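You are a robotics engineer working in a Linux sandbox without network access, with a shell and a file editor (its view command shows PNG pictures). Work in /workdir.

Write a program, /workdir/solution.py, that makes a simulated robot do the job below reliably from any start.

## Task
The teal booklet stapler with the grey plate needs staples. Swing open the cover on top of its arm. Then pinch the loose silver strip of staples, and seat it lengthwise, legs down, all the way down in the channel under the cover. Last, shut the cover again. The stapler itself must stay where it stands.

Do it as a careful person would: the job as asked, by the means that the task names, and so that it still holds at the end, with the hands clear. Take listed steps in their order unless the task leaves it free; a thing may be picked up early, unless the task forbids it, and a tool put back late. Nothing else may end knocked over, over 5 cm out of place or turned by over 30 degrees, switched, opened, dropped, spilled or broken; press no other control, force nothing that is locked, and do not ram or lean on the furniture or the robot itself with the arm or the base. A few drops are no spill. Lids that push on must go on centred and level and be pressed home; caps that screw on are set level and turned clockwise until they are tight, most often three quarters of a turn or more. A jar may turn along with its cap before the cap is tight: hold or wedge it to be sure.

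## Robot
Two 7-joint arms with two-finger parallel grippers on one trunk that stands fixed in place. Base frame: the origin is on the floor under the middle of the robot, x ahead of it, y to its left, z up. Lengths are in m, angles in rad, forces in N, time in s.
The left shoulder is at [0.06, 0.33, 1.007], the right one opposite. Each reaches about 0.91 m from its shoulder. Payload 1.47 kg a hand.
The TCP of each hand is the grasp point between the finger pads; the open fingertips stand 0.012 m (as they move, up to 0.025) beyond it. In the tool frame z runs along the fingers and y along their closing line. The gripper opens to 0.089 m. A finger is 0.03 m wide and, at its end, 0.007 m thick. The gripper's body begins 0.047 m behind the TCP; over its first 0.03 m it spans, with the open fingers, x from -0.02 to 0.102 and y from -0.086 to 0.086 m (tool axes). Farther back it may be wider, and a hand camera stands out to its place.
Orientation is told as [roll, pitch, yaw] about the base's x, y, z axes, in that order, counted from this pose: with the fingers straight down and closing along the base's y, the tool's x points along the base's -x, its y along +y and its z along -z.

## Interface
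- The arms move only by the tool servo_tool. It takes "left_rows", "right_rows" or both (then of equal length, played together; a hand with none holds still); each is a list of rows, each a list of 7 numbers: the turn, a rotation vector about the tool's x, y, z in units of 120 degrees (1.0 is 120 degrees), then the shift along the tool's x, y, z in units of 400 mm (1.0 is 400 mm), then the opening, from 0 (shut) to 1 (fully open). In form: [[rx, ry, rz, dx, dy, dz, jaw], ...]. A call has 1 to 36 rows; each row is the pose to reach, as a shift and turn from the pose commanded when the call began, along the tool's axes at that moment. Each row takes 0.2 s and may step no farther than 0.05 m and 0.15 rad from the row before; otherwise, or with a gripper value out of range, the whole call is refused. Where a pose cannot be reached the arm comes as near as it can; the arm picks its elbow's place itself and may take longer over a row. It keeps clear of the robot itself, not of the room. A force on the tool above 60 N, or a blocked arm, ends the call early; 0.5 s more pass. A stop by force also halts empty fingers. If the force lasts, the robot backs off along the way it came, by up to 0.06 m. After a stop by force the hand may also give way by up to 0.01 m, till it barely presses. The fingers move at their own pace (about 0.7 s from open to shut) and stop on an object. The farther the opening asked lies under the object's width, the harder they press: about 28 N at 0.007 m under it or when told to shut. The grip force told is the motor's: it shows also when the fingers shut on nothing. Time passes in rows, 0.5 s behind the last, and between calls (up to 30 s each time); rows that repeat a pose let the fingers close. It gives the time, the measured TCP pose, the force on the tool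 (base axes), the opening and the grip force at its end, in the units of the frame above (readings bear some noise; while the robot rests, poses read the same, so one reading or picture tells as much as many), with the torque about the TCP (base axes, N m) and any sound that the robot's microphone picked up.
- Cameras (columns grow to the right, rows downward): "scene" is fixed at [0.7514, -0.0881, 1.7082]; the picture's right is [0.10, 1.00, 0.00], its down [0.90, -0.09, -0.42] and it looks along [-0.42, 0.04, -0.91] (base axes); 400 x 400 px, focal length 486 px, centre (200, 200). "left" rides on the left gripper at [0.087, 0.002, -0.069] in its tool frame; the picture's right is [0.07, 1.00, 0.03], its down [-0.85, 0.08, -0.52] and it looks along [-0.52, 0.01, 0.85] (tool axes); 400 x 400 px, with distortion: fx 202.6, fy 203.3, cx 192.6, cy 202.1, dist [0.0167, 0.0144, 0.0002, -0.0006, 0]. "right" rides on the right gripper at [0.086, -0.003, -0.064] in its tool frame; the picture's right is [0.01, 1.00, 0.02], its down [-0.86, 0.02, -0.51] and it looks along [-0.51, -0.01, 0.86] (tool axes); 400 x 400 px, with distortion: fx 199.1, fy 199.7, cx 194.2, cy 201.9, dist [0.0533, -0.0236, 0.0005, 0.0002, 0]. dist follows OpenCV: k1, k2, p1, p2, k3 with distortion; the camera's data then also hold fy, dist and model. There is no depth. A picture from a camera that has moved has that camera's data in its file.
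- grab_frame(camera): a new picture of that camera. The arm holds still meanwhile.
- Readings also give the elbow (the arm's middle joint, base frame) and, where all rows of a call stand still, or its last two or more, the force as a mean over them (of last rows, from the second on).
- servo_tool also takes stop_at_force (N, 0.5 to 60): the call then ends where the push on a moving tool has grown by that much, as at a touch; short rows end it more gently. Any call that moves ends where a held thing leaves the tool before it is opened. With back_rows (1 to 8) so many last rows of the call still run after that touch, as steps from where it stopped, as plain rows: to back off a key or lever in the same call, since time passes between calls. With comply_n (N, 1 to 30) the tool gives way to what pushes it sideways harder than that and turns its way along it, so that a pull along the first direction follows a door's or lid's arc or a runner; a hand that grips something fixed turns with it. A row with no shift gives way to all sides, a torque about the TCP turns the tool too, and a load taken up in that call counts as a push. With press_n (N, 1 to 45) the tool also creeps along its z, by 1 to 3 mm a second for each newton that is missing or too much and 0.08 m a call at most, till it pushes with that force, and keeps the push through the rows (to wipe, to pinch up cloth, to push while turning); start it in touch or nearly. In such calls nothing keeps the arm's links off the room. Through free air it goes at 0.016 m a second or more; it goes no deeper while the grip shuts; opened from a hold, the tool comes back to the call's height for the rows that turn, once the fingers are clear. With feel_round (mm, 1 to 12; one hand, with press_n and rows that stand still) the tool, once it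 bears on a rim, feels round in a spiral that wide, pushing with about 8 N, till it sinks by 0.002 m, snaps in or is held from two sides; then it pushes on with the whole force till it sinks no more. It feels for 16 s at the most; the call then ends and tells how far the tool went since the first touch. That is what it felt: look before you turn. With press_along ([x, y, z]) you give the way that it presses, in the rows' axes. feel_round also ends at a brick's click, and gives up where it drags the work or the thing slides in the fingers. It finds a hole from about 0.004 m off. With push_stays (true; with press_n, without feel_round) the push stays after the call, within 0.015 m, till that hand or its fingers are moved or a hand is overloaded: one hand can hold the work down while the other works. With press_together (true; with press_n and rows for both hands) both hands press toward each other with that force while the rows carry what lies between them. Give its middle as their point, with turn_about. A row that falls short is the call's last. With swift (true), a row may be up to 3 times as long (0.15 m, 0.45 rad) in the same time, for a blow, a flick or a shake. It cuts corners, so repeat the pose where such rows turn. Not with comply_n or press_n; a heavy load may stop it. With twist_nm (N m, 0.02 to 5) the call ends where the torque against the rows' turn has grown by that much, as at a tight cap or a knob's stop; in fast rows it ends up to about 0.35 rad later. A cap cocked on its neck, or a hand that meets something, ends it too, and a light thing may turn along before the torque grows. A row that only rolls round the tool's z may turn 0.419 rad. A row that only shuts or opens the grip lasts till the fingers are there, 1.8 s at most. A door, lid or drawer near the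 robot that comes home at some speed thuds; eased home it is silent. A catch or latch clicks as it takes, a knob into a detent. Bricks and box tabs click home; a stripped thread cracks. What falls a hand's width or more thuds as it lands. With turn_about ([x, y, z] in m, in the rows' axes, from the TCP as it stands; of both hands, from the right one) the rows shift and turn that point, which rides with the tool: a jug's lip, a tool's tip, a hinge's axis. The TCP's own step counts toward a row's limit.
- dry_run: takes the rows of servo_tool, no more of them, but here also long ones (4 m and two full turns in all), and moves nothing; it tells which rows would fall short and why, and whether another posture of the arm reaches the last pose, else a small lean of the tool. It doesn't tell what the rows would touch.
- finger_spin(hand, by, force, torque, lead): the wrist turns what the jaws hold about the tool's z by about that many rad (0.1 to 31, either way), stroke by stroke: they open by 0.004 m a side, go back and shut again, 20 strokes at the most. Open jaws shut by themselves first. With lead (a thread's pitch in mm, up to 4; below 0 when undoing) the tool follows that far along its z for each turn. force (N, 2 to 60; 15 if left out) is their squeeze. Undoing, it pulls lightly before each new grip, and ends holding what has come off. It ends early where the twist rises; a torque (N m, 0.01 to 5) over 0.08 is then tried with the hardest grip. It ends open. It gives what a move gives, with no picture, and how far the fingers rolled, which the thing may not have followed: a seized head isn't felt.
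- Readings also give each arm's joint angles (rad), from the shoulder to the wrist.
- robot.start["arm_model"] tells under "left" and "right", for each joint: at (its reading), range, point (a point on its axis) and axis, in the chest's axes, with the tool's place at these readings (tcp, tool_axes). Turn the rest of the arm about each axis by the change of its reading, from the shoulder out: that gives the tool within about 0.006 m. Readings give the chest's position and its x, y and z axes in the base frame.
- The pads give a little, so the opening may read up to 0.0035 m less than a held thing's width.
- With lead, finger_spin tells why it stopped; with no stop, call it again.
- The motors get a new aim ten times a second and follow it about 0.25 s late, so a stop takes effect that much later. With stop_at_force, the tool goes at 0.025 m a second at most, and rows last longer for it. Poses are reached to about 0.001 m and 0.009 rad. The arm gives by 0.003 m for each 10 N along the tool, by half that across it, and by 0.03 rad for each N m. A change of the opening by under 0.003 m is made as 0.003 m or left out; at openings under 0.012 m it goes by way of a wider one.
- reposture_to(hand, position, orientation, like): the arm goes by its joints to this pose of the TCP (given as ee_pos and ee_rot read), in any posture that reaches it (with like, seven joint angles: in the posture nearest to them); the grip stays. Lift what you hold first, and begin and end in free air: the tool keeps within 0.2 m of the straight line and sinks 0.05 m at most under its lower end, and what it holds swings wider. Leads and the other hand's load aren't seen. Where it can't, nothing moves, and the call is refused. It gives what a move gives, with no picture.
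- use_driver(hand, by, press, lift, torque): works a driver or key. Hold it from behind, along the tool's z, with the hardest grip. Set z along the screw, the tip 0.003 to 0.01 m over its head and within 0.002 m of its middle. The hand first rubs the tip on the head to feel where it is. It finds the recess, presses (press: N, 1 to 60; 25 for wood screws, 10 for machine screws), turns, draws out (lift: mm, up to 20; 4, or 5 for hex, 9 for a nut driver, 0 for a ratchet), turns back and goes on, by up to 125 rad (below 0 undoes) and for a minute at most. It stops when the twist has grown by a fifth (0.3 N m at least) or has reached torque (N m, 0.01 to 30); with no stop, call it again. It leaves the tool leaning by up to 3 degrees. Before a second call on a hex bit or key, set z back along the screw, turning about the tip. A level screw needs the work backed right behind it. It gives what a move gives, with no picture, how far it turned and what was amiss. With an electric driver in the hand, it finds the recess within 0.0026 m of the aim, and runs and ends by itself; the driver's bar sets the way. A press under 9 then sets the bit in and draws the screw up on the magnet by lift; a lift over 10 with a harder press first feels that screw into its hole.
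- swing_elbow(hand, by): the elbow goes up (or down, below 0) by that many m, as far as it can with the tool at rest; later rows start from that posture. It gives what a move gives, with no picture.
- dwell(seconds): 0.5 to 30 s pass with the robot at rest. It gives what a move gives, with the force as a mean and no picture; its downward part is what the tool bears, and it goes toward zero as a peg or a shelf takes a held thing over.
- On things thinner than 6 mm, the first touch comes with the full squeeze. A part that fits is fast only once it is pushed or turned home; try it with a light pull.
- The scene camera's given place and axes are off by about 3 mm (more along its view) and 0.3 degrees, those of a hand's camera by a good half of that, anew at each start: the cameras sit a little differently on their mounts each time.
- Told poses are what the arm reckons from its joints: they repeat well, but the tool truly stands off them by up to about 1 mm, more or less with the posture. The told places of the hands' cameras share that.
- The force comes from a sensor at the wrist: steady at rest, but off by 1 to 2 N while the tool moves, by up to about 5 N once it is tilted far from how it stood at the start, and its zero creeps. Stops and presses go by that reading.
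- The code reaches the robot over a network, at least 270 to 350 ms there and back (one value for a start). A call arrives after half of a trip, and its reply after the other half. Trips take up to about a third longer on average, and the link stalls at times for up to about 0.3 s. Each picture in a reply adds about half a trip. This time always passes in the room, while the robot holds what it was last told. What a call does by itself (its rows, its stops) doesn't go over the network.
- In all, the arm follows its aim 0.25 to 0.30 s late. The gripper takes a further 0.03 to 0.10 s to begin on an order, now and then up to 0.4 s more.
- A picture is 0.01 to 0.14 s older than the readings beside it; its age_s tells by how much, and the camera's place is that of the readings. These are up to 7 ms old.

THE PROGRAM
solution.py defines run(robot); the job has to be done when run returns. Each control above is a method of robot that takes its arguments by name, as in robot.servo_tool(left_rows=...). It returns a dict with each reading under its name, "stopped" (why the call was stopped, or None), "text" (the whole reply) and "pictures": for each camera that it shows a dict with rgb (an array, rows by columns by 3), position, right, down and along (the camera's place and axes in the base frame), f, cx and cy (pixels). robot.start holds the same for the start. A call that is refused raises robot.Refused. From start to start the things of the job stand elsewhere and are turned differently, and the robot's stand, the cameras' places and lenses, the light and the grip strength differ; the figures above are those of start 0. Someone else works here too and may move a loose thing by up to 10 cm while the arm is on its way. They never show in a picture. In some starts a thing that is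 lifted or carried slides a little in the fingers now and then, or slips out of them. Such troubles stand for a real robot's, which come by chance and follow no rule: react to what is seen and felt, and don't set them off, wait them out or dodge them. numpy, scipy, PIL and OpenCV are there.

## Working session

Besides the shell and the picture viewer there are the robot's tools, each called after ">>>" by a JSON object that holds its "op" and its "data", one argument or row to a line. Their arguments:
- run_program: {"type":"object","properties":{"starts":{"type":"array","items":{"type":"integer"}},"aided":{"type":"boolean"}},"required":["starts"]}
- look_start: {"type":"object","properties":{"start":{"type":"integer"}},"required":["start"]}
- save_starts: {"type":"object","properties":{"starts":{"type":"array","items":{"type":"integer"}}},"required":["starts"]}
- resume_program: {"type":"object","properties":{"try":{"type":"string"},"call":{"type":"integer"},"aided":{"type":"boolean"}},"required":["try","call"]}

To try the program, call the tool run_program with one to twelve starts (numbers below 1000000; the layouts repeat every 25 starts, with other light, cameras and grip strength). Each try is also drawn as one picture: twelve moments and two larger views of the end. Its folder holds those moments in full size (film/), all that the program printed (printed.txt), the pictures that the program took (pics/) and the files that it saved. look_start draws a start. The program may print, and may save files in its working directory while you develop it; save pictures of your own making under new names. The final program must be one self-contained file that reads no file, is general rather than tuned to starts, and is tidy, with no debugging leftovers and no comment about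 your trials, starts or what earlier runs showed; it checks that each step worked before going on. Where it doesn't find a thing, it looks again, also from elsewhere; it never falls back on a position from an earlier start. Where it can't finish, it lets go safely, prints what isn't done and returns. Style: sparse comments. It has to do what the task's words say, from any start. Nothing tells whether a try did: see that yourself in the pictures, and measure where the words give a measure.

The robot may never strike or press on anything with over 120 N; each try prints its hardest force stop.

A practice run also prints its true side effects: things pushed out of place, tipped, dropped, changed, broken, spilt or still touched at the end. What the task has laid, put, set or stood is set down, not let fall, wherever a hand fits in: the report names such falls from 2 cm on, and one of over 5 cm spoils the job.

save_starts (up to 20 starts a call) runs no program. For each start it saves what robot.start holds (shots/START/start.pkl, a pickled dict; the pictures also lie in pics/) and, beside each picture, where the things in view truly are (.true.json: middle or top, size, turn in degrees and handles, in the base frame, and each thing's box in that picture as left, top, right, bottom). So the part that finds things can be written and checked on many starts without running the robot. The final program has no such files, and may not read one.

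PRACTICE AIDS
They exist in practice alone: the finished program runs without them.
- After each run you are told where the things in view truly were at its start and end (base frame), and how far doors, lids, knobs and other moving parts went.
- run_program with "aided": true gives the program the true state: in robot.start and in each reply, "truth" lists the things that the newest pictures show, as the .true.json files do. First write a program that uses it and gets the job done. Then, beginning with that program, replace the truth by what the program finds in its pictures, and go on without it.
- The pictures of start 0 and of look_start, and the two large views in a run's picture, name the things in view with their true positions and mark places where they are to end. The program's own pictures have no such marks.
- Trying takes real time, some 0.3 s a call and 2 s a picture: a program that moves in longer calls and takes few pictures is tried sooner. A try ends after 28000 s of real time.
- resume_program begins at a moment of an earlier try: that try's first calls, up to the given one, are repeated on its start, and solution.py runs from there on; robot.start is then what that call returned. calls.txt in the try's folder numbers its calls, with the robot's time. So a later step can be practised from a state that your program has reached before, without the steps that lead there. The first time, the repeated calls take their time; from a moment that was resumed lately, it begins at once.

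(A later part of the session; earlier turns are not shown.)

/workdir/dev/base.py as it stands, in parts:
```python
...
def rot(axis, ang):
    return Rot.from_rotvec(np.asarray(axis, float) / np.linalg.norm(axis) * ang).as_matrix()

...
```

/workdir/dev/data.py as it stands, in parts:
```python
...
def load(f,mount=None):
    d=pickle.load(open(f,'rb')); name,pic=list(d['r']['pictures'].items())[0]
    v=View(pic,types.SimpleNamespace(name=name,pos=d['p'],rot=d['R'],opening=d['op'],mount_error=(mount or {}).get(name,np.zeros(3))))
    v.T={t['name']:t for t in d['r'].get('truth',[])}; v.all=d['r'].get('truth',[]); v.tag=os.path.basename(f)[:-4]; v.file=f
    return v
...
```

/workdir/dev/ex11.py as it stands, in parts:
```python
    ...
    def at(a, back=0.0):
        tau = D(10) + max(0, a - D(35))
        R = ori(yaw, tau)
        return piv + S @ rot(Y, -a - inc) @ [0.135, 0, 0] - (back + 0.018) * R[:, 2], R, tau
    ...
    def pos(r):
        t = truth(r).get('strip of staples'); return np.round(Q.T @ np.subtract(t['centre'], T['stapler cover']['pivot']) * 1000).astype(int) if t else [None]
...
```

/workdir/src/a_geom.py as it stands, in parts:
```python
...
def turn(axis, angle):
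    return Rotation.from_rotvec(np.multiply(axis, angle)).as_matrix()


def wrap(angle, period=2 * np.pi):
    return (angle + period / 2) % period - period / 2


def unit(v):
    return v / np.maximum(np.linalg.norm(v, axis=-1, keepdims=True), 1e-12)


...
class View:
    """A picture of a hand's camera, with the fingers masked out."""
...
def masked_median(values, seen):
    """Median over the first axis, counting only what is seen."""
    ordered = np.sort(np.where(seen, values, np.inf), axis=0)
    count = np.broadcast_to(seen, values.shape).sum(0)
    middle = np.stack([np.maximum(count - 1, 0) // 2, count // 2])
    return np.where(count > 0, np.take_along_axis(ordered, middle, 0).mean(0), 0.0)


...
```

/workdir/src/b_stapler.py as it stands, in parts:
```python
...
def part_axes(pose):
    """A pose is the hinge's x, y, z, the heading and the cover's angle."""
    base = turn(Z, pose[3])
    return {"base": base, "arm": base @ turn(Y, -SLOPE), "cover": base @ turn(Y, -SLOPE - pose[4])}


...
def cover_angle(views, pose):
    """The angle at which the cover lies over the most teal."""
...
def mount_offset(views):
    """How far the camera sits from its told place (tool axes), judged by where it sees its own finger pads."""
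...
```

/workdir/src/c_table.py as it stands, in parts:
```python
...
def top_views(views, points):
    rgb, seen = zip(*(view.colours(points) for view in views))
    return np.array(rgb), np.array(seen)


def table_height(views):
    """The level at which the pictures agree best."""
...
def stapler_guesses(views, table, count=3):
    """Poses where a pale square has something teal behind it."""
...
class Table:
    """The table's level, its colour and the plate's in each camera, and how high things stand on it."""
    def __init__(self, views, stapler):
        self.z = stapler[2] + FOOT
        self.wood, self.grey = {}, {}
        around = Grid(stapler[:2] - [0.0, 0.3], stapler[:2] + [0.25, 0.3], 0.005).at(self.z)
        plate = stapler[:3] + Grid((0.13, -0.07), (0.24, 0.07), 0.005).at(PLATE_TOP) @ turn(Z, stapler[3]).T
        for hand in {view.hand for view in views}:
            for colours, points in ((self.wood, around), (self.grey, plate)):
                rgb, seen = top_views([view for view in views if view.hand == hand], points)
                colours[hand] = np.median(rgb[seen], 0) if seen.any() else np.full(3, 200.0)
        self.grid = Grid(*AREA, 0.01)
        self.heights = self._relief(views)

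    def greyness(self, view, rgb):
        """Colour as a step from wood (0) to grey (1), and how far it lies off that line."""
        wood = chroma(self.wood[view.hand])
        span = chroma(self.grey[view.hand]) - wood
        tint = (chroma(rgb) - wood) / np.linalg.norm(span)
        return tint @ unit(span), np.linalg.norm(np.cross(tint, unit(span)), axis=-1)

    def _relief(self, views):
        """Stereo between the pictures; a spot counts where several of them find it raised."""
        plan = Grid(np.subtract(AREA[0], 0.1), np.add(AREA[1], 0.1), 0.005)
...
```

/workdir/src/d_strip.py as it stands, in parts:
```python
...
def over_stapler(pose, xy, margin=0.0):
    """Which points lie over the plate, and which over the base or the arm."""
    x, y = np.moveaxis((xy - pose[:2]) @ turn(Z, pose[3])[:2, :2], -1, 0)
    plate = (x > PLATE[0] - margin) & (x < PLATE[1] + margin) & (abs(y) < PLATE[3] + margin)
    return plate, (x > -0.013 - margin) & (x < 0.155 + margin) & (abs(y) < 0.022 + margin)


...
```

View /workdir/dev/m.png

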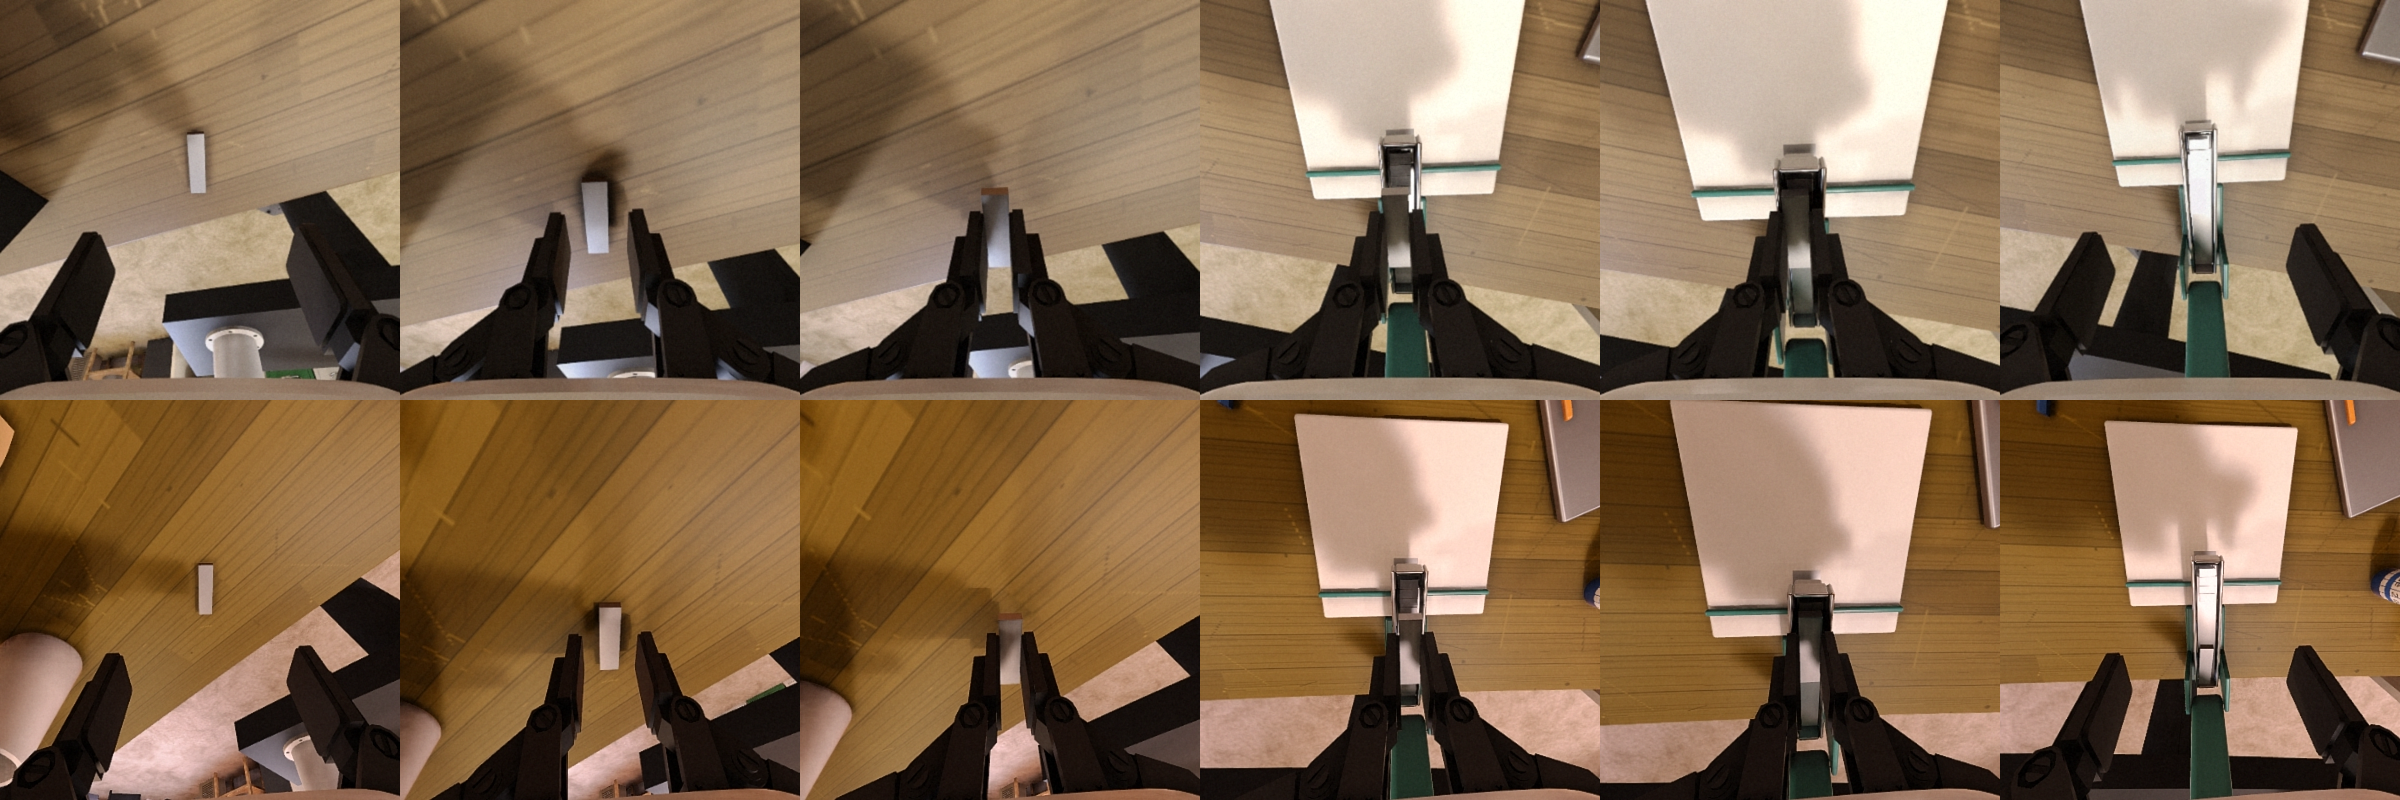

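```bash
cd /workdir && cat > src/e_hand.py <<'E'


# ---------------------------------------------------------------- the hands

FULLY_OPEN, TIP = 0.0889, 0.0257
# The hand as balls: x, y, z in the tool's axes, and radius.
BALLS = np.array([(0, 0.012, 0.008, 0.018), (0, -0.012, 0.008, 0.018), (0, 0.03, -0.035, 0.024),
                  (0, -0.03, -0.035, 0.024), (0, 0.025, -0.085, 0.042), (0, -0.025, -0.085, 0.042),
                  (0.08, 0, -0.068, 0.027), (0, 0, -0.13, 0.05), (0, 0, -0.18, 0.05), (0, 0, -0.24, 0.05)])


class Setback(Exception):
    """A step did not go as planned."""


def facing(heading, lean=0.0):
    """Tool axes with the camera toward the heading, and the fingers leaning that way from straight down."""
    return turn(Z, heading) @ turn(Y, -lean) @ np.diag([1.0, -1.0, -1.0])


class Hand:
    def __init__(self, robot, name):
        self.robot, self.name = robot, name
        self.side = 1 if name == "left" else -1
        self.shoulder = np.array([0.06, 0.33 * self.side, 1.007])
        self.mount_error, self.tare = np.zeros(3), np.zeros(3)
        self.read(robot.start)
        self.aim, self.aim_rot, self.width = self.pos, self.rot, FULLY_OPEN

    def read(self, reply):
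        self.pos = np.array(reply[self.name + "_ee_pos"], float)
        self.rot = Rotation.from_euler("xyz", reply[self.name + "_ee_rot"]).as_matrix() @ facing(np.pi)
        self.force = np.array(reply[self.name + "_wrist_force"], float)
        self.opening = reply[self.name + "_opening"]
        self.text = reply.get("text") or ""

    def look(self):
        return View(self.robot.grab_frame(camera=self.name)["pictures"][self.name], self)

    def bearing(self, pos):
        return np.arctan2(pos[1] - self.shoulder[1], pos[0] - self.shoulder[0])

    def wrist(self, pos, rot):
        back = pos - 0.247 * rot[:, 2]
        return back + 0.076 * unit(rot[:, :2] @ ((self.shoulder - back) @ rot[:, :2]))

    def spare_reach(self, pos, rot):
        return 0.649 - np.linalg.norm(self.wrist(pos, rot) - self.shoulder)

    def within_reach(self, pos, rot):
        """The place, drawn toward the shoulder as far as needed."""
        inward = -turn(Z, self.bearing(pos))[:, 0]
        places = (pos + gap * inward for gap in np.arange(0, 0.4, 0.002))
        return next((place for place in places if self.spare_reach(place, rot) > 0.004), pos)

    def _tilt_and_heading(self, pos, rot):
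        tilt = unit(np.cross(-Z, rot[:, 2])) * np.arctan2(np.hypot(*rot[:2, 2]), -rot[2, 2])
        camera = turn(tilt, -1) @ rot[:, 0]
        middle = self.bearing(pos) - 0.2 * self.side
        return np.array([*tilt[:2], middle + wrap(np.arctan2(camera[1], camera[0]) - middle)])

    def path(self, stops, step=0.04, rows=1):
        """Poses on straight lines through the stops, turning the way that the wrist allows."""
        poses = [(self.aim, self.aim_rot)]
        for stop in stops:
            a, b = (np.r_[pose[0], self._tilt_and_heading(*pose)] for pose in (poses[-1], stop))
            count = int(max(np.linalg.norm((b - a)[:3]) / step, np.linalg.norm((b - a)[3:]) / 0.115)) + 1
            poses += [(p[:3], turn([p[3], p[4], 0], 1) @ facing(p[5]))
                      for p in np.linspace(a, b, max(count, rows) + 1)[1:]]
        return poses[1:]

    def rows(self, poses):
        return [np.r_[Rotation.from_matrix(self.aim_rot.T @ rot).as_rotvec() / (120 * DEG),
                      (pos - self.aim) @ self.aim_rot / 0.4, self.width / FULLY_OPEN].tolist() for pos, rot in poses]

    def follow(self, poses):
        servo({self: poses})

    def move(self, pos, rot=None, step=0.04):
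        self.follow(self.path([(pos, self.aim_rot if rot is None else rot)], step))

    def settle(self, pos, rot):
        """Move, then take out what the arm is off by."""
        self.move(pos, rot, step=0.01)
        for _ in range(2):
            if np.linalg.norm((pos - self.pos)[:2]) > 0.0006:
                self.move(self.aim + pos - self.pos)

    def grip(self, width):
        self.width = width
        self.follow([(self.aim, self.aim_rot)])

    def touch(self, shift, force=2.0, step=0.0012):
        """Advance until something is felt; tells whether it was."""
        start, way = self.aim, unit(shift)
        try:
            servo({self: self.path([(start + shift, self.aim_rot)], step)}, stop_at_force=force)
        except Setback as reason:
            if "force" not in str(reason):
                raise
            self.aim = start + way * ((self.pos - start) @ way)
            return True
        return False

    def push(self, force):
        """Tension the arm so that the tool pushes with about this force."""
        axes = turn(Z, self.bearing(self.pos))
        give = axes @ np.array([[0.6, 0, 0.34], [0, 0.5, 0], [0.34, 0, 0.83]]) @ axes.T / 1000
        self.move(self.aim + give @ (force + self.force - self.tare), step=0.003)

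    def relax(self):
        if np.linalg.norm(self.aim - self.pos) > 0.003:
            self.move(self.pos, step=0.005)


def servo(paths, **options):
    """Play one path for each hand given."""
    robot = next(iter(paths)).robot
    for first in range(0, max(map(len, paths.values())), 36):
        parts = {hand: poses[first:first + 36] for hand, poses in paths.items()}
        reply = robot.servo_tool(**{hand.name + "_rows": hand.rows(part) for hand, part in parts.items()}, **options)
        trouble = reply["stopped"] or ("out of reach" in reply["text"] and "a pose was out of reach")
        for hand, part in parts.items():
            hand.read(reply)
            hand.aim, hand.aim_rot = (hand.pos, hand.rot) if trouble else part[-1]
        if trouble:
            raise Setback(trouble)


def move_both(goals):
    rows = max(len(hand.path([goal])) for hand, goal in goals.items())
    servo({hand: hand.path([goal], rows=rows) for hand, goal in goals.items()})
E
cd dev && python - <<'E'
import json,glob,collections
S=collections.defaultdict(set)
for f in glob.glob('../shots/*/pics/*.true.json'):
    for t in json.load(open(f))['things']:
        if 'stapl' in t['name']: S[t['name']].add(str(t.get('size')))
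for k,v in S.items(): print(k,len(v),list(v)[:4])
print([t for t in json.load(open('../shots/0/pics/000_scene.true.json'))['things'] if 'stapl' in t['name']])
E
grep -h -o "stopped[^;]*;" ../runs/0*/log.txt | sed 's/row [0-9]*//' | sort | uniq -c; grep -h "TEXT" ../runs/0*/log.txt ../runs/0*/printed.txt| sed 's/[0-9.]\+/N/g' | cut -c1-260 | sort | uniq -c | sort -rn | head -20
```

```text
stapler cover 1 ['None']
strip of staples 1 ['[0.052, 0.013, 0.006]']
stapler magazine 1 ['[0.018, 0.09]']
stapler arm 1 ['None']
booklet stapler 1 ['[0.16, 0.26, 0.062]']
[{'name': 'stapler cover', 'centre': [0.576, -0.078, 0.885], 'handles': [[0.645, -0.077, 0.919]], 'moves': 'turns', 'axis': [0.01, -1.0, 0.0], 'pivot': [0.507, -0.079, 0.849], 'now': 16.0, 'shut_open': [0.0, 100.0], 'box': [182, 270, 209, 348]}, {'name': 'strip of staples', 'centre': [0.545, 0.081, 0.804], 'size': [0.052, 0.013, 0.006], 'yaw': 35.0, 'tilt': 0, 'foot_top_z': [0.801, 0.807], 'box': [266, 279, 290, 304]}, {'name': 'stapler magazine', 'top': [0.594, -0.078, 0.848], 'size': [0.018, 0.09], 'yaw': 91.0}, {'name': 'stapler arm', 'centre': [0.594, -0.078, 0.848], 'handles': [[0.629, -0.077, 0.878]], 'moves': 'turns', 'axis': [-0.01, 1.0, 0.0], 'pivot': [0.52, -0.078, 0.836], 'now': -0.0, 'shut_open': [0.0, 11.0], 'box': [191, 347, 207, 357]}]
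      1 stopped in  (left hand): the force on the tool changed by as much as was asked (hand on the other arm);
     63 stopped in  (left hand): the force on the tool changed by as much as was asked;
      2 stopped in  (left hand): the held thing left the tool;
     10 stopped in  (right hand): the force on the tool changed by as much as was asked;
      2 stopped in  (right hand): the force on the tool passed its limit at 80 N (the readings are from after the stop);
      2 stopped in  (right hand): the held thing left the tool;
     55     TEXT stopped in row N (left hand): the force on the tool changed by as much as was asked; the commanded pose now lies on the row's line, as far along as the tool got
      7     TEXT left hand out of reach, approached as far as the arm can: row N (row N: the arm is stretched; short by N m and N rad)
      6     TEXT stopped in row N (right hand): the force on the tool changed by as much as was asked; the commanded pose now lies on the row's line, as far along as the tool got
      2     TEXT heard: click
      1     TEXT stops so far: N, the hardest at N N
      1     TEXT stopped in row N (right hand): the held thing left the tool; the commanded pose is now the measured one
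      1     TEXT stopped in row N (right hand): the force on the tool passed its limit at N N (the readings are from after the stop); the commanded pose is now the measured one
      1     TEXT stopped in row N (left hand): the held thing left the tool; the commanded pose is now the measured one
      1     TEXT stopped in row N (left hand): the force on the tool changed by as much as was asked (hand on the other arm); the commanded pose now lies on the row's line, as far along as the tool got
      1     TEXT right hand out of reach, approached as far as the arm can: row N (row N: the arm is stretched; short by N m and N rad)
      1     TEXT heard: thud, thud, thud
      1     TEXT heard: thud, thud
```

```bash
cd /workdir && cat > src/f_job.py <<'E'


# ---------------------------------------------------------------- the job

Grasp = collections.namedtuple("Grasp", "hand pos rot width direct")
PINCH_RADIUS, WIDE_OPEN, SEAT, PROBE = 0.135, 96 * DEG, 0.102, 0.068


class Job:
    def __init__(self, robot):
        self.hands = self.left, self.right = Hand(robot, "left"), Hand(robot, "right")
        self.stapler = self.table = None
        self.leads = []

    # Looking round

    def survey(self, shift=0.0):
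        move_both({hand: (np.array([0.40, 0.21 * hand.side, 1.17]), hand.aim_rot) for hand in self.hands})
        views = []
        for row, x in enumerate((0.42, 0.52, 0.62)):
            for y in np.array([0.14, 0.0, -0.14]) * (-1) ** row:
                rot = facing(0, 30 * DEG)
                move_both({hand: (hand.within_reach(np.array([x + shift, y + 0.21 * hand.side, 1.18]), rot), rot)
                           for hand in self.hands})
                views += [hand.look() for hand in self.hands]
        return views

    def find_things(self, attempt):
        views = self.survey(shift=(0.0, -0.06, 0.05)[attempt % 3])
        for hand in self.hands:
            own = [view for view in views if view.hand == hand.name]
            offset = mount_offset(own)
            hand.mount_error = hand.mount_error + offset
            for view in own:
                view.origin = view.origin + view.tool @ offset
        for guess in stapler_guesses(views, table_height(views)):
            guess[4] = cover_angle(views, guess)
            pose, agreement = fit_stapler(views, guess, [0.02, 0.02, 0.02, 0.2, 0.2])
            if agreement > 0.55:
                self.stapler, self.table = pose, Table(views, pose)
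                self.leads = strips_from_afar(views, self.table, pose)
                return
        raise Setback("the stapler was not found")

    def refit(self, views, slack=(0.004, 0.004, 0.001, 0.03, 0.05)):
        pose, agreement = fit_stapler(views, self.stapler, slack, reaches=(10, 7, 5, 3, 2.5))
        if agreement < 0.4:
            raise Setback("the stapler is not as it was last seen")
        self.stapler = pose

    def on_stapler(self, part, point):
        return self.stapler[:3] + part_axes(self.stapler)[part] @ point

    # Getting about

    def clearance(self, hand, poses):
        """The least gap between the hand at these poses and what stands on the table."""
        ticks = np.linspace(0, 0.155, 9)
        tops = np.array([self.on_stapler(part, (x, y, z)) for x in ticks for y in (-0.014, 0.014)
                         for part, z in (("arm", RIM), ("cover", 0.006))])
        tops = np.vstack([tops, self.table.obstacles])
        gaps = []
        for pos, rot in poses:
            offsets = np.vstack([pos + BALLS[:, :3] @ rot.T, hand.wrist(pos, rot)])[:, None] - tops
            offsets[..., 2] = np.maximum(offsets[..., 2], 0)
            gaps.append(np.min(np.linalg.norm(offsets, axis=-1).min(1) - np.r_[BALLS[:, 3], 0.05]))
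        return min(gaps)

    def travel(self, hand, pos, rot):
        """Go up, across at the lowest level that is clear, and down."""
        lowest, safe = max(hand.aim[2], pos[2]), self.table.z + 0.32
        wanted = min(0.04, self.clearance(hand, [(hand.aim, hand.aim_rot), (pos, rot)]) - 0.004)
        for level in [*np.arange(lowest, safe, 0.02), max(lowest, safe)]:
            stops = [(hand.within_reach(np.array([*p[:2], level]), r), r)
                     for p, r in ((hand.aim, hand.aim_rot), (pos, rot))]
            poses = [(hand.within_reach(p, r), r) for p, r in hand.path(stops + [(pos, rot)], step=0.03)]
            if self.clearance(hand, poses) >= wanted:
                break
        hand.follow(poses)

    def park(self, hand):
        home = np.array([0.36, 0.42 * hand.side, 1.17])
        if np.linalg.norm(hand.aim - home) > 0.02:
            self.travel(hand, home, facing(0, 15 * DEG))

    def withdraw(self):
        """Let go, and take both hands away."""
        for hand in sorted(self.hands, key=lambda hand: -hand.pos[2]):
            hand.relax()
            if hand.width > 0 and hand.opening > hand.width + 0.002:
                hand.grip(min(hand.opening + 0.015, FULLY_OPEN))
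            if self.table:
                if hand.pos[2] < self.table.z + 0.25:
                    hand.move(hand.within_reach(hand.aim - 0.04 * hand.rot[:, 2], hand.aim_rot), step=0.015)
                self.park(hand)

    # The cover

    def hold_pose(self, hand):
        heading = self.stapler[3]
        rot = turn(turn(Z, heading) @ X, -22 * DEG * hand.side) @ facing(heading + 15 * DEG * hand.side)
        return self.on_stapler("base", (0.17, 0.045 * hand.side, PLATE_TOP + 0.004)) - TIP * rot[:, 2], rot

    def pinch_pose(self, angle, back=0.0):
        rot = facing(self.stapler[3], 35 * DEG + 0.75 * max(angle - 55 * DEG, 0))
        along = part_axes([*self.stapler[:4], angle])["cover"][:, 0]
        return self.stapler[:3] + PINCH_RADIUS * along - (0.017 + back) * rot[:, 2], rot

    def pinched_angle(self, hand):
        x, _, z = (hand.pos + 0.017 * hand.rot[:, 2] - self.stapler[:3]) @ part_axes(self.stapler)["arm"]
        return np.arctan2(z, x)

    def take_cover(self):
        """One hand holds the plate down, the other pinches the cover by its sides."""
        holder, worker = self.hands
        if min(holder.spare_reach(*self.hold_pose(holder)), worker.spare_reach(*self.pinch_pose(0))) < 0.015:
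            holder, worker = worker, holder
        self.park(worker)
        pos, rot = self.hold_pose(holder)
        holder.width = 0.0
        holder.follow(holder.path([(self.above_hold(holder), rot), (pos + 0.012 * Z, rot)]))
        holder.tare = holder.force
        if not holder.touch(-0.025 * Z, force=3, step=0.002):
            raise Setback("the plate was not felt")
        for force in (8, 18, 32):
            holder.push(-force * Z)

        angle = self.stapler[4]
        pos, rot = self.pinch_pose(angle, back=0.05)
        worker.width = 0.046
        worker.follow(worker.path([(self.above_cover(worker), rot), (pos, rot)]))
        self.refit([worker.look()])
        worker.move(*self.pinch_pose(self.stapler[4]), step=0.012)
        worker.tare = worker.force
        worker.grip(0.026)
        if not 0.028 < worker.opening < 0.036:
            raise Setback("the fingers missed the cover")
        return holder, worker

    def above_hold(self, hand):
        return self.on_stapler("base", (0.09, 0.115 * hand.side, 0.25))

    def above_cover(self, hand):
        return self.on_stapler("base", (-0.04, 0.03 * hand.side, 0.28))

    def swing(self, hand, angle):
        start = self.pinched_angle(hand)
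        angles = np.linspace(start, angle, int(abs(angle - start) / 0.06) + 2)
        hand.follow(hand.path([self.pinch_pose(a) for a in angles[1:]]))
        self.stapler[4] = self.pinched_angle(hand)

    def leave_cover(self, holder, worker):
        self.stapler[4] = max(self.pinched_angle(worker), 0)
        worker.relax()
        worker.grip(0.05)
        worker.move(worker.aim - 0.05 * worker.rot[:, 2], step=0.02)
        views = [worker.look()]
        worker.move(self.above_cover(worker))
        self.park(worker)
        holder.relax()
        holder.follow(holder.path([(pos, holder.aim_rot) for pos in (holder.aim + 0.03 * Z, self.above_hold(holder))]))
        views.append(holder.look())
        self.stapler[4] = cover_angle(views, self.stapler)
        self.refit(views)

    def open_cover(self, attempt):
        holder, worker = self.take_cover()
        start, lift = self.pinched_angle(worker), part_axes(self.stapler)["cover"][:, 2]
        for pull in np.arange(3, 43, 3):
            if pull > 20:
                holder.push(-min(1.6 * pull, 50) * Z)
            worker.push(pull * lift)
            if self.pinched_angle(worker) > start + 3 * DEG:
                break
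        else:
            raise Setback("the cover does not give")
        self.swing(worker, WIDE_OPEN)
        self.leave_cover(holder, worker)
        if self.stapler[4] < 85 * DEG:
            raise Setback("the cover did not stay open")

    def shut_cover(self, attempt):
        holder, worker = self.take_cover()
        self.swing(worker, 4 * DEG)
        clicked = False
        for press in np.arange(4, 36, 2.5):
            worker.push(-press * part_axes(self.stapler)["arm"][:, 2])
            clicked = "click" in worker.text
            if clicked or self.pinched_angle(worker) < -5 * DEG:
                break
        worker.push(np.zeros(3))
        self.leave_cover(holder, worker)
        if self.stapler[4] > (4 if clicked else 1) * DEG:
            raise Setback("the cover did not latch")

    # The strip

    def channel_pose(self, x, height):
        """The fingertips square to the channel, this far along it and this high over its rim."""
        return self.on_stapler("arm", (x, 0, RIM + height + TIP)), facing(self.stapler[3], SLOPE)

    def grasps(self, strip):
        """Ways to pinch the strip, each with its merit. Only an upright one by the sides leads straight on."""
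        for hand, quarter, lean in itertools.product(self.hands, range(4), np.arange(0, 41, 8) * DEG):
            heading = strip.yaw + quarter * np.pi / 2
            rot = facing(heading, lean)
            pos = strip.foot + 0.015 * np.sin(lean) * Z - TIP * rot[:, 2]
            twist = abs(wrap(heading - hand.bearing(pos)))
            if twist < 145 * DEG and hand.spare_reach(pos + 0.015 * Z, rot) > 0.005:
                direct = quarter % 2 == 0 and lean == 0 and hand.spare_reach(*self.channel_pose(SEAT, 0.03)) > 0.005
                room = self.clearance(hand, [(pos, rot)])
                merit = direct + 10 * min(room, 0.04) + 60 * min(room, 0.005) - 0.08 * twist - 0.5 * lean
                merit += 2 * min(hand.spare_reach(pos, rot), 0.08) + 0.05 * np.trace(rot.T @ hand.aim_rot) / 2
                yield merit, Grasp(hand, pos, rot, LENGTH if quarter % 2 else WIDTH, direct)

    def best_grasp(self, strip):
        options = list(self.grasps(strip))
        if not options:
            raise Setback("the strip is out of reach")
        return max(options, key=lambda option: option[0])[1]

    def hover(self, grasp, height):
        hand = grasp.hand
        self.park(self.right if hand is self.left else self.left)
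        hand.width = FULLY_OPEN if height > 0.1 else grasp.width + 0.019
        self.travel(hand, hand.within_reach(grasp.pos + height * Z, grasp.rot), grasp.rot)
        return hand.look()

    def sight_strip(self):
        """Look from near at each place where the strip may lie."""
        while self.leads:
            lead = self.leads[0]
            if any(self.grasps(lead)):
                for height, radius in ((0.08, 0.03), (0.19, 0.13)):
                    view = self.hover(self.best_grasp(lead), height)
                    strip = strip_from_near(view, self.table, self.stapler, lead.foot, radius)
                    if strip.score > 0.55:
                        self.leads = [strip]
                        return strip
            self.leads.pop(0)
        self.withdraw()
        self.left.width = self.right.width = FULLY_OPEN
        self.leads = strips_from_afar(self.survey(), self.table, self.stapler)
        raise Setback("the strip was not found")

    def reach_strip(self):
        """Bring the open fingers just over the strip, wherever it lies by then."""
        for _ in range(5):
            strip = self.sight_strip()
            grasp = self.best_grasp(strip)
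            seen = strip_from_near(self.hover(grasp, 0.012), self.table, self.stapler, strip.foot, 0.02)
            if seen.score > 0.5 and np.linalg.norm(seen.foot - strip.foot) < 0.008:
                spin = turn(Z, wrap(seen.yaw - strip.yaw, np.pi))
                return grasp._replace(pos=seen.foot + spin @ (grasp.pos - strip.foot), rot=spin @ grasp.rot)
        raise Setback("the strip was not where it had been seen")

    def lift_strip(self, grasp):
        hand = grasp.hand
        hand.settle(grasp.pos + 0.009 * Z, grasp.rot)
        if not hand.touch(-0.02 * Z) or hand.pos[2] > grasp.pos[2] + 0.0045:
            raise Setback("the fingers did not reach the table beside the strip")
        hand.move(hand.aim + (0.002 if grasp.direct else 0.001) * Z)
        hand.grip(grasp.width - 0.005)
        hand.move(hand.within_reach(hand.aim + 0.02 * Z, grasp.rot), step=0.008)
        self.check_held(grasp)

    def check_held(self, grasp):
        if abs(grasp.hand.opening - grasp.width) > 0.002:
            raise Setback("the strip is not in the fingers")

    def bring_nearer(self, grasp):
        """Set the strip down where it can be pinched upright."""
        hand, strip = grasp.hand, self.leads[0]
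        spots = [strip._replace(foot=self.on_stapler("base", (x, y, FOOT)))
                 for x in (0.05, 0.09, 0.13, 0.17, 0.21) for y in (-0.16, -0.125, 0.125, 0.16)]

        def merit(spot):
            pose = grasp.pos + spot.foot - strip.foot, grasp.rot
            return (max((m for m, _ in self.grasps(spot)), default=-9) + 20 * min(self.clearance(hand, [pose]), 0.04)
                    + 50 * min(hand.spare_reach(*pose), 0.02) + 2 * self.table.bare(spot.foot)
                    - np.linalg.norm(spot.foot - strip.foot))

        spot = max(spots, key=merit)
        self.travel(hand, grasp.pos + spot.foot - strip.foot + 0.03 * Z, grasp.rot)
        self.check_held(grasp)
        hand.touch(-0.045 * Z)
        hand.grip(grasp.width + 0.015)
        hand.move(hand.aim + 0.03 * Z)
        self.leads = [spot]

    def lay_in(self, grasp):
        hand = grasp.hand
        self.travel(hand, *self.channel_pose(SEAT, 0.03))
        for height in (0.007, 0.006):
            self.check_held(grasp)
            self.refit([hand.look()])
            hand.settle(*self.channel_pose(SEAT, height))
        if not hand.touch(0.014 * hand.aim_rot[:, 2], step=0.001):
            raise Setback("the channel's rim was not felt")
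        hand.grip(0.0175)
        hand.move(*self.channel_pose(SEAT, 0.04), step=0.01)
        hand.look()

    def check_seated(self, hand):
        """Press lightly into the channel with the shut fingertips, and feel how high the strip lies."""
        hand.width = 0.0
        hand.move(*self.channel_pose(PROBE, 0.02))
        hand.settle(*self.channel_pose(PROBE, 0.009))
        felt = hand.touch(0.022 * hand.aim_rot[:, 2], force=3, step=0.001)
        level = (hand.pos - self.stapler[:3]) @ part_axes(self.stapler)["arm"][:, 2] - TIP
        print("probe", felt, level)
        hand.move(*self.channel_pose(PROBE, 0.02), step=0.01)
        hand.move(*self.channel_pose(SEAT, 0.03))
        if not felt or abs(level - FLOOR - HEIGHT) > 0.003:
            raise Setback("the strip does not lie flat in the channel")

    def seat_strip(self, attempt):
        for _ in range(3):
            grasp = self.reach_strip()
            self.lift_strip(grasp)
            try:
                if grasp.direct:
                    self.lay_in(grasp)
                    return self.check_seated(grasp.hand)
                self.bring_nearer(grasp)
            except Setback:
                self.leads = [self.leads[0]._replace(foot=np.array([*grasp.hand.pos[:2], self.table.z]))]
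                raise
        raise Setback("the strip cannot be pinched upright")


def run(robot):
    job = Job(robot)
    steps = [("find the stapler", job.find_things, 3), ("open the cover", job.open_cover, 3),
             ("seat the strip", job.seat_strip, 6), ("shut the cover", job.shut_cover, 3)]
    for done, (name, step, attempts) in enumerate(steps):
        for attempt in range(attempts):
            try:
                step(attempt)
                break
            except (Setback, robot.Refused) as reason:
                print(f"Could not {name}: {reason}.")
                job.withdraw()
        else:
            print("Not done: " + ", ".join(step[0] for step in steps[done:]) + ".")
            return
    job.withdraw()
    print("The stapler is loaded and shut.")
E
python - <<'E'
import re
p='/workdir/src/c_table.py'; s=open(p).read()
s=s.replace('''        self.heights = self._relief(views)
''','''        self.heights = self._relief(views)
        raised = (self.heights > 0.025) & ~np.any(over_stapler(stapler, self.grid.xy, 0.035), 0)
        self.obstacles = np.c_[self.grid.xy[raised], self.heights[raised]]
        rgb, seen = top_views(views, self.grid.at(self.z))
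        grey, off = (masked_median(np.array(a), seen) for a in zip(*map(self.greyness, views, rgb)))
        self.wooden = (abs(grey) < 0.5) & (off < 0.4) & seen.any(0) & ~raised

    def bare(self, point):
        """The share of bare wood round a point."""
        return self.wooden[np.linalg.norm(self.grid.xy - point[:2], axis=-1) < 0.04].sum() / 50
''')
open(p,'w').write(s)
E
cat > dev/rec.py <<'E'


# ================= dev only
import pickle, sys, time, traceback
np.set_printoptions(suppress=True, precision=4, linewidth=200)
_T = {}
_log = None
def L(*a): print(*a, file=_log); _log.flush()
def _true_pose():
    T = _T
    if 'stapler cover' not in T: return None
    c = T['stapler cover']; piv = np.array(c['pivot']); a = np.radians(c['now'])
    if 'yaw0' not in T:
        pts = [np.array(T[k][f]).reshape(-1)[:2] - piv[:2] for k, f in (('stapler arm', 'handles'), ('booklet stapler', 'centre'), ('stapler magazine', 'top')) if k in T]
        if a < 0.6: pts.append(np.array(c['handles'][0][:2]) - piv[:2])
        if not pts: return None
        d = sum(p * np.linalg.norm(p) for p in pts)
    return np.array([*piv, np.arctan2(d[1], d[0]), a])
class Rec:
    def __init__(s, robot): s.r = robot; s.start = robot.start; s.Refused = robot.Refused; s.n = 0; s.t = 0
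    def __getattr__(s, k):
        def call(**kw):
            r = getattr(s.r, k)(**kw); s.n += 1
            new = {t['name']: t for t in r.get('truth', [])}; _T.update(new)
            who = '/'.join(f.name for f in traceback.extract_stack() if f.name in Job.__dict__ or f.name in ('touch', 'push', 'grip', 'settle', 'relax'))
            s.t = r.get('time', s.t); line = '%d t%.1f %s' % (s.n, s.t, who)
            for h in ('left', 'right'):
                if h + '_rows' in kw:
                    line += ' %s%d p%s f%s op%.4f' % (h[0], len(kw[h + '_rows']), np.round(np.array(r[h + '_ee_pos']) * 1000, 1), np.array(r[h + '_wrist_force']), r[h + '_opening'])
            if k != 'servo_tool': line += ' ' + k
            tp = _true_pose()
            if tp is not None:
                if 'stapler cover' in new: line += ' cov%.0f' % _T['stapler cover']['now']
                if 'stapler arm' in new and _T['stapler arm']['now']: line += ' arm%.0f' % _T['stapler arm']['now']
                if 'strip of staples' in new:
                    t = _T['strip of staples']; q = (t['centre'] - tp[:3]) @ part_axes(tp)['arm'] * 1000
                    line += ' strip%s yaw%.0f tilt%.0f' % (('@%s' % np.int32(np.round(q))) if abs(q[1]) < 20 and q[0] < 170 else np.int32(np.array(t['centre']) * 1000), t['yaw'], t['tilt'])
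            line += ''.join(' ## ' + l[:110] for l in r['text'].split('\n') if k == 'servo_tool' and not l.startswith(('time', 'left_', 'right_', 'chest')))
            L(line); s.last = r
            return r
        return call
_look = Hand.look
def look(self):
    v = _look(self)
    pickle.dump(dict(r=self.robot.last, p=self.pos, R=self.rot, op=self.opening, mount=self.mount_error), open('v%03d.pkl' % self.robot.n, 'wb'))
    return v
Hand.look = look
_fit = fit_stapler
def fit_stapler(views, guess, *a, **k):
    p, ag = _fit(views, guess, *a, **k); tp = _true_pose(); K = [1e3, 1e3, 1e3, 57.3, 57.3]
    L('   fit', np.round(p * K, 1), 'd', np.round((p - guess) * K, 1), 'ag %.2f' % ag, '' if tp is None else 'err %s' % np.round((p - tp) * K, 1))
    return p, ag
_near = strip_from_near
def strip_from_near(*a):
    s = _near(*a); L('   near r%.2f' % a[4], '%.2f' % s.score, np.round(s.foot * 1000, 1), round(s.yaw / DEG), *s[3:]); return s
_afar = strips_from_afar
def strips_from_afar(*a):
    S = _afar(*a); L('   afar', [('%.2f' % s.score, np.round(s.foot * 1000).tolist(), round(s.yaw / DEG)) for s in S])
    pickle.dump(dict(table=a[1].__dict__, stapler=a[2]), open('table.pkl', 'wb')); return S
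_run = run
def run(robot):
    global _log
    _log = open('log.txt', 'w')
    _run(Rec(robot))
E
cat > build.sh <<'E'
#!/bin/sh
cd /workdir
cat src/*.py "$@" > solution.py
python -m py_compile solution.py && rm -rf __pycache__
E
chmod +x build.sh; ./build.sh dev/rec.py
```

```text
(no output)
```

>>> {"op": "run_program", "data": {
  "starts": [11],
  "aided": true
}}

```text
start 11: the program crashed; ended at 36 s after 28 calls; force stops 0; side effects: none; picture: runs/053_start11/film.png
truly, at the start (base frame, m): stapler cover middle [0.58, -0.014, 0.864], turned to -0.0 degrees (shut 0.0, open 100.0); strip of staples middle [0.526, 0.299, 0.803], turned -11.0 degrees; stapler magazine top [0.589, -0.011, 0.848], turned 110.0 degrees; stapler arm middle [0.589, -0.011, 0.847], turned to -0.0 degrees (shut 0.0, open 11.0)
truly, at the end (base frame, m): stapler cover middle [0.58, -0.014, 0.864], turned to -0.0 degrees (shut 0.0, open 100.0); strip of staples middle [0.526, 0.299, 0.803], turned -11.0 degrees; stapler magazine top [0.589, -0.011, 0.848], turned 110.0 degrees; stapler arm middle [0.589, -0.011, 0.847], turned to -0.0 degrees (shut 0.0, open 11.0); booklet stapler middle [0.618, 0.0, 0.831], turned 110.0 degrees; embosser lever middle [0.875, -0.357, 0.896], turned to -0.0 degrees (shut 0.0, open 20.0); seal embosser middle [0.85, -0.35, 0.825], turned -106.0 degrees; tag punch lever middle [0.859, -0.125, 0.861], turned to -0.0 degrees (shut 0.0, open 22.0)
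truly, parts that move: stapler cover turns from 0 (shut) to 100 (open) degrees: -0 at the start, -0 to -0 on the way, -0 at the end; stapler arm turns from 0 (shut) to 11 (open) degrees: -0 at the start, -0 to -0 on the way, -0 at the end; postal scale tare button slides from 0 (shut) to 2 (open) mm: -0 at the start, -0 to -0 on the way, -0 at the end; tag punch lever turns from 0 (shut) to 22 (open) degrees: -0 at the start, -0 to -0 on the way, -0 at the end; embosser lever turns from 0 (shut) to 20 (open) degrees: -0 at the start, -0 to -0 on the way, -0 at the end
Traceback (most recent call last):
  File "solution.py", line 1037, in run
    _run(Rec(robot))
    ~~~~^^^^^^^^^^^^
  File "solution.py", line 964, in run
    step(attempt)
    ~~~~^^^^^^^^^
  File "solution.py", line 666, in find_things
    self.leads = strips_from_afar(views, self.table, pose)
                 ~~~~~~~~~~~~~~~~^^^^^^^^^^^^^^^^^^^^^^^^^
  File "solution.py", line 1032, in strips_from_afar
    pickle.dump(dict(table=a[1].__dict__, stapler=a[2]), open('table.pkl', 'wb')); return S
    ~~~~~~~~~~~^^^^^^^^^^^^^^^^^^^^^^^^^^^^^^^^^^^^^^^^^^^^^^^^^^^^^^^^^^^^^^^^^^
_pickle.PicklingError: Can't pickle <class '<run_path>.Grid'>: import of module '<run_path>' failed
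```

```bash
cd /workdir && sed -i "s/dict(table=a\[1\].__dict__, stapler=a\[2\])/dict(table={k: v for k, v in a[1].__dict__.items() if k != 'grid'}, stapler=a[2])/" dev/rec.py && ./build.sh dev/rec.py
```

```text
(no output)
```

>>> {"op": "run_program", "data": {
  "starts": [11],
  "aided": true
}}

```text
start 11: the program ran to its end; ended at 204 s after 107 calls; force stops 0; side effects: none; picture: runs/054_start11/film.png
truly, at the start (base frame, m): stapler cover middle [0.58, -0.014, 0.864], turned to -0.0 degrees (shut 0.0, open 100.0); strip of staples middle [0.526, 0.299, 0.803], turned -11.0 degrees; stapler magazine top [0.589, -0.011, 0.848], turned 110.0 degrees; stapler arm middle [0.589, -0.011, 0.847], turned to -0.0 degrees (shut 0.0, open 11.0)
truly, at the end (base frame, m): stapler cover middle [0.58, -0.013, 0.864], turned to -0.0 degrees (shut 0.0, open 100.0); stapler magazine top [0.589, -0.01, 0.848], turned 109.0 degrees; book middle [0.575, 0.491, 0.922], turned -62.0 degrees
truly, parts that move: stapler cover turns from 0 (shut) to 100 (open) degrees: -0 at the start, -0 to 93.8 on the way, -0 at the end; stapler arm turns from 0 (shut) to 11 (open) degrees: -0 at the start, -0 to -0 on the way, -0 at the end; postal scale tare button slides from 0 (shut) to 2 (open) mm: -0 at the start, -0 to -0 on the way, -0 at the end; tag punch lever turns from 0 (shut) to 22 (open) degrees: -0 at the start, -0 to -0 on the way, -0 at the end; embosser lever turns from 0 (shut) to 20 (open) degrees: -0 at the start, -0 to -0 on the way, -0 at the end
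probe True -0.011832443556681256
The stapler is loaded and shut.
```

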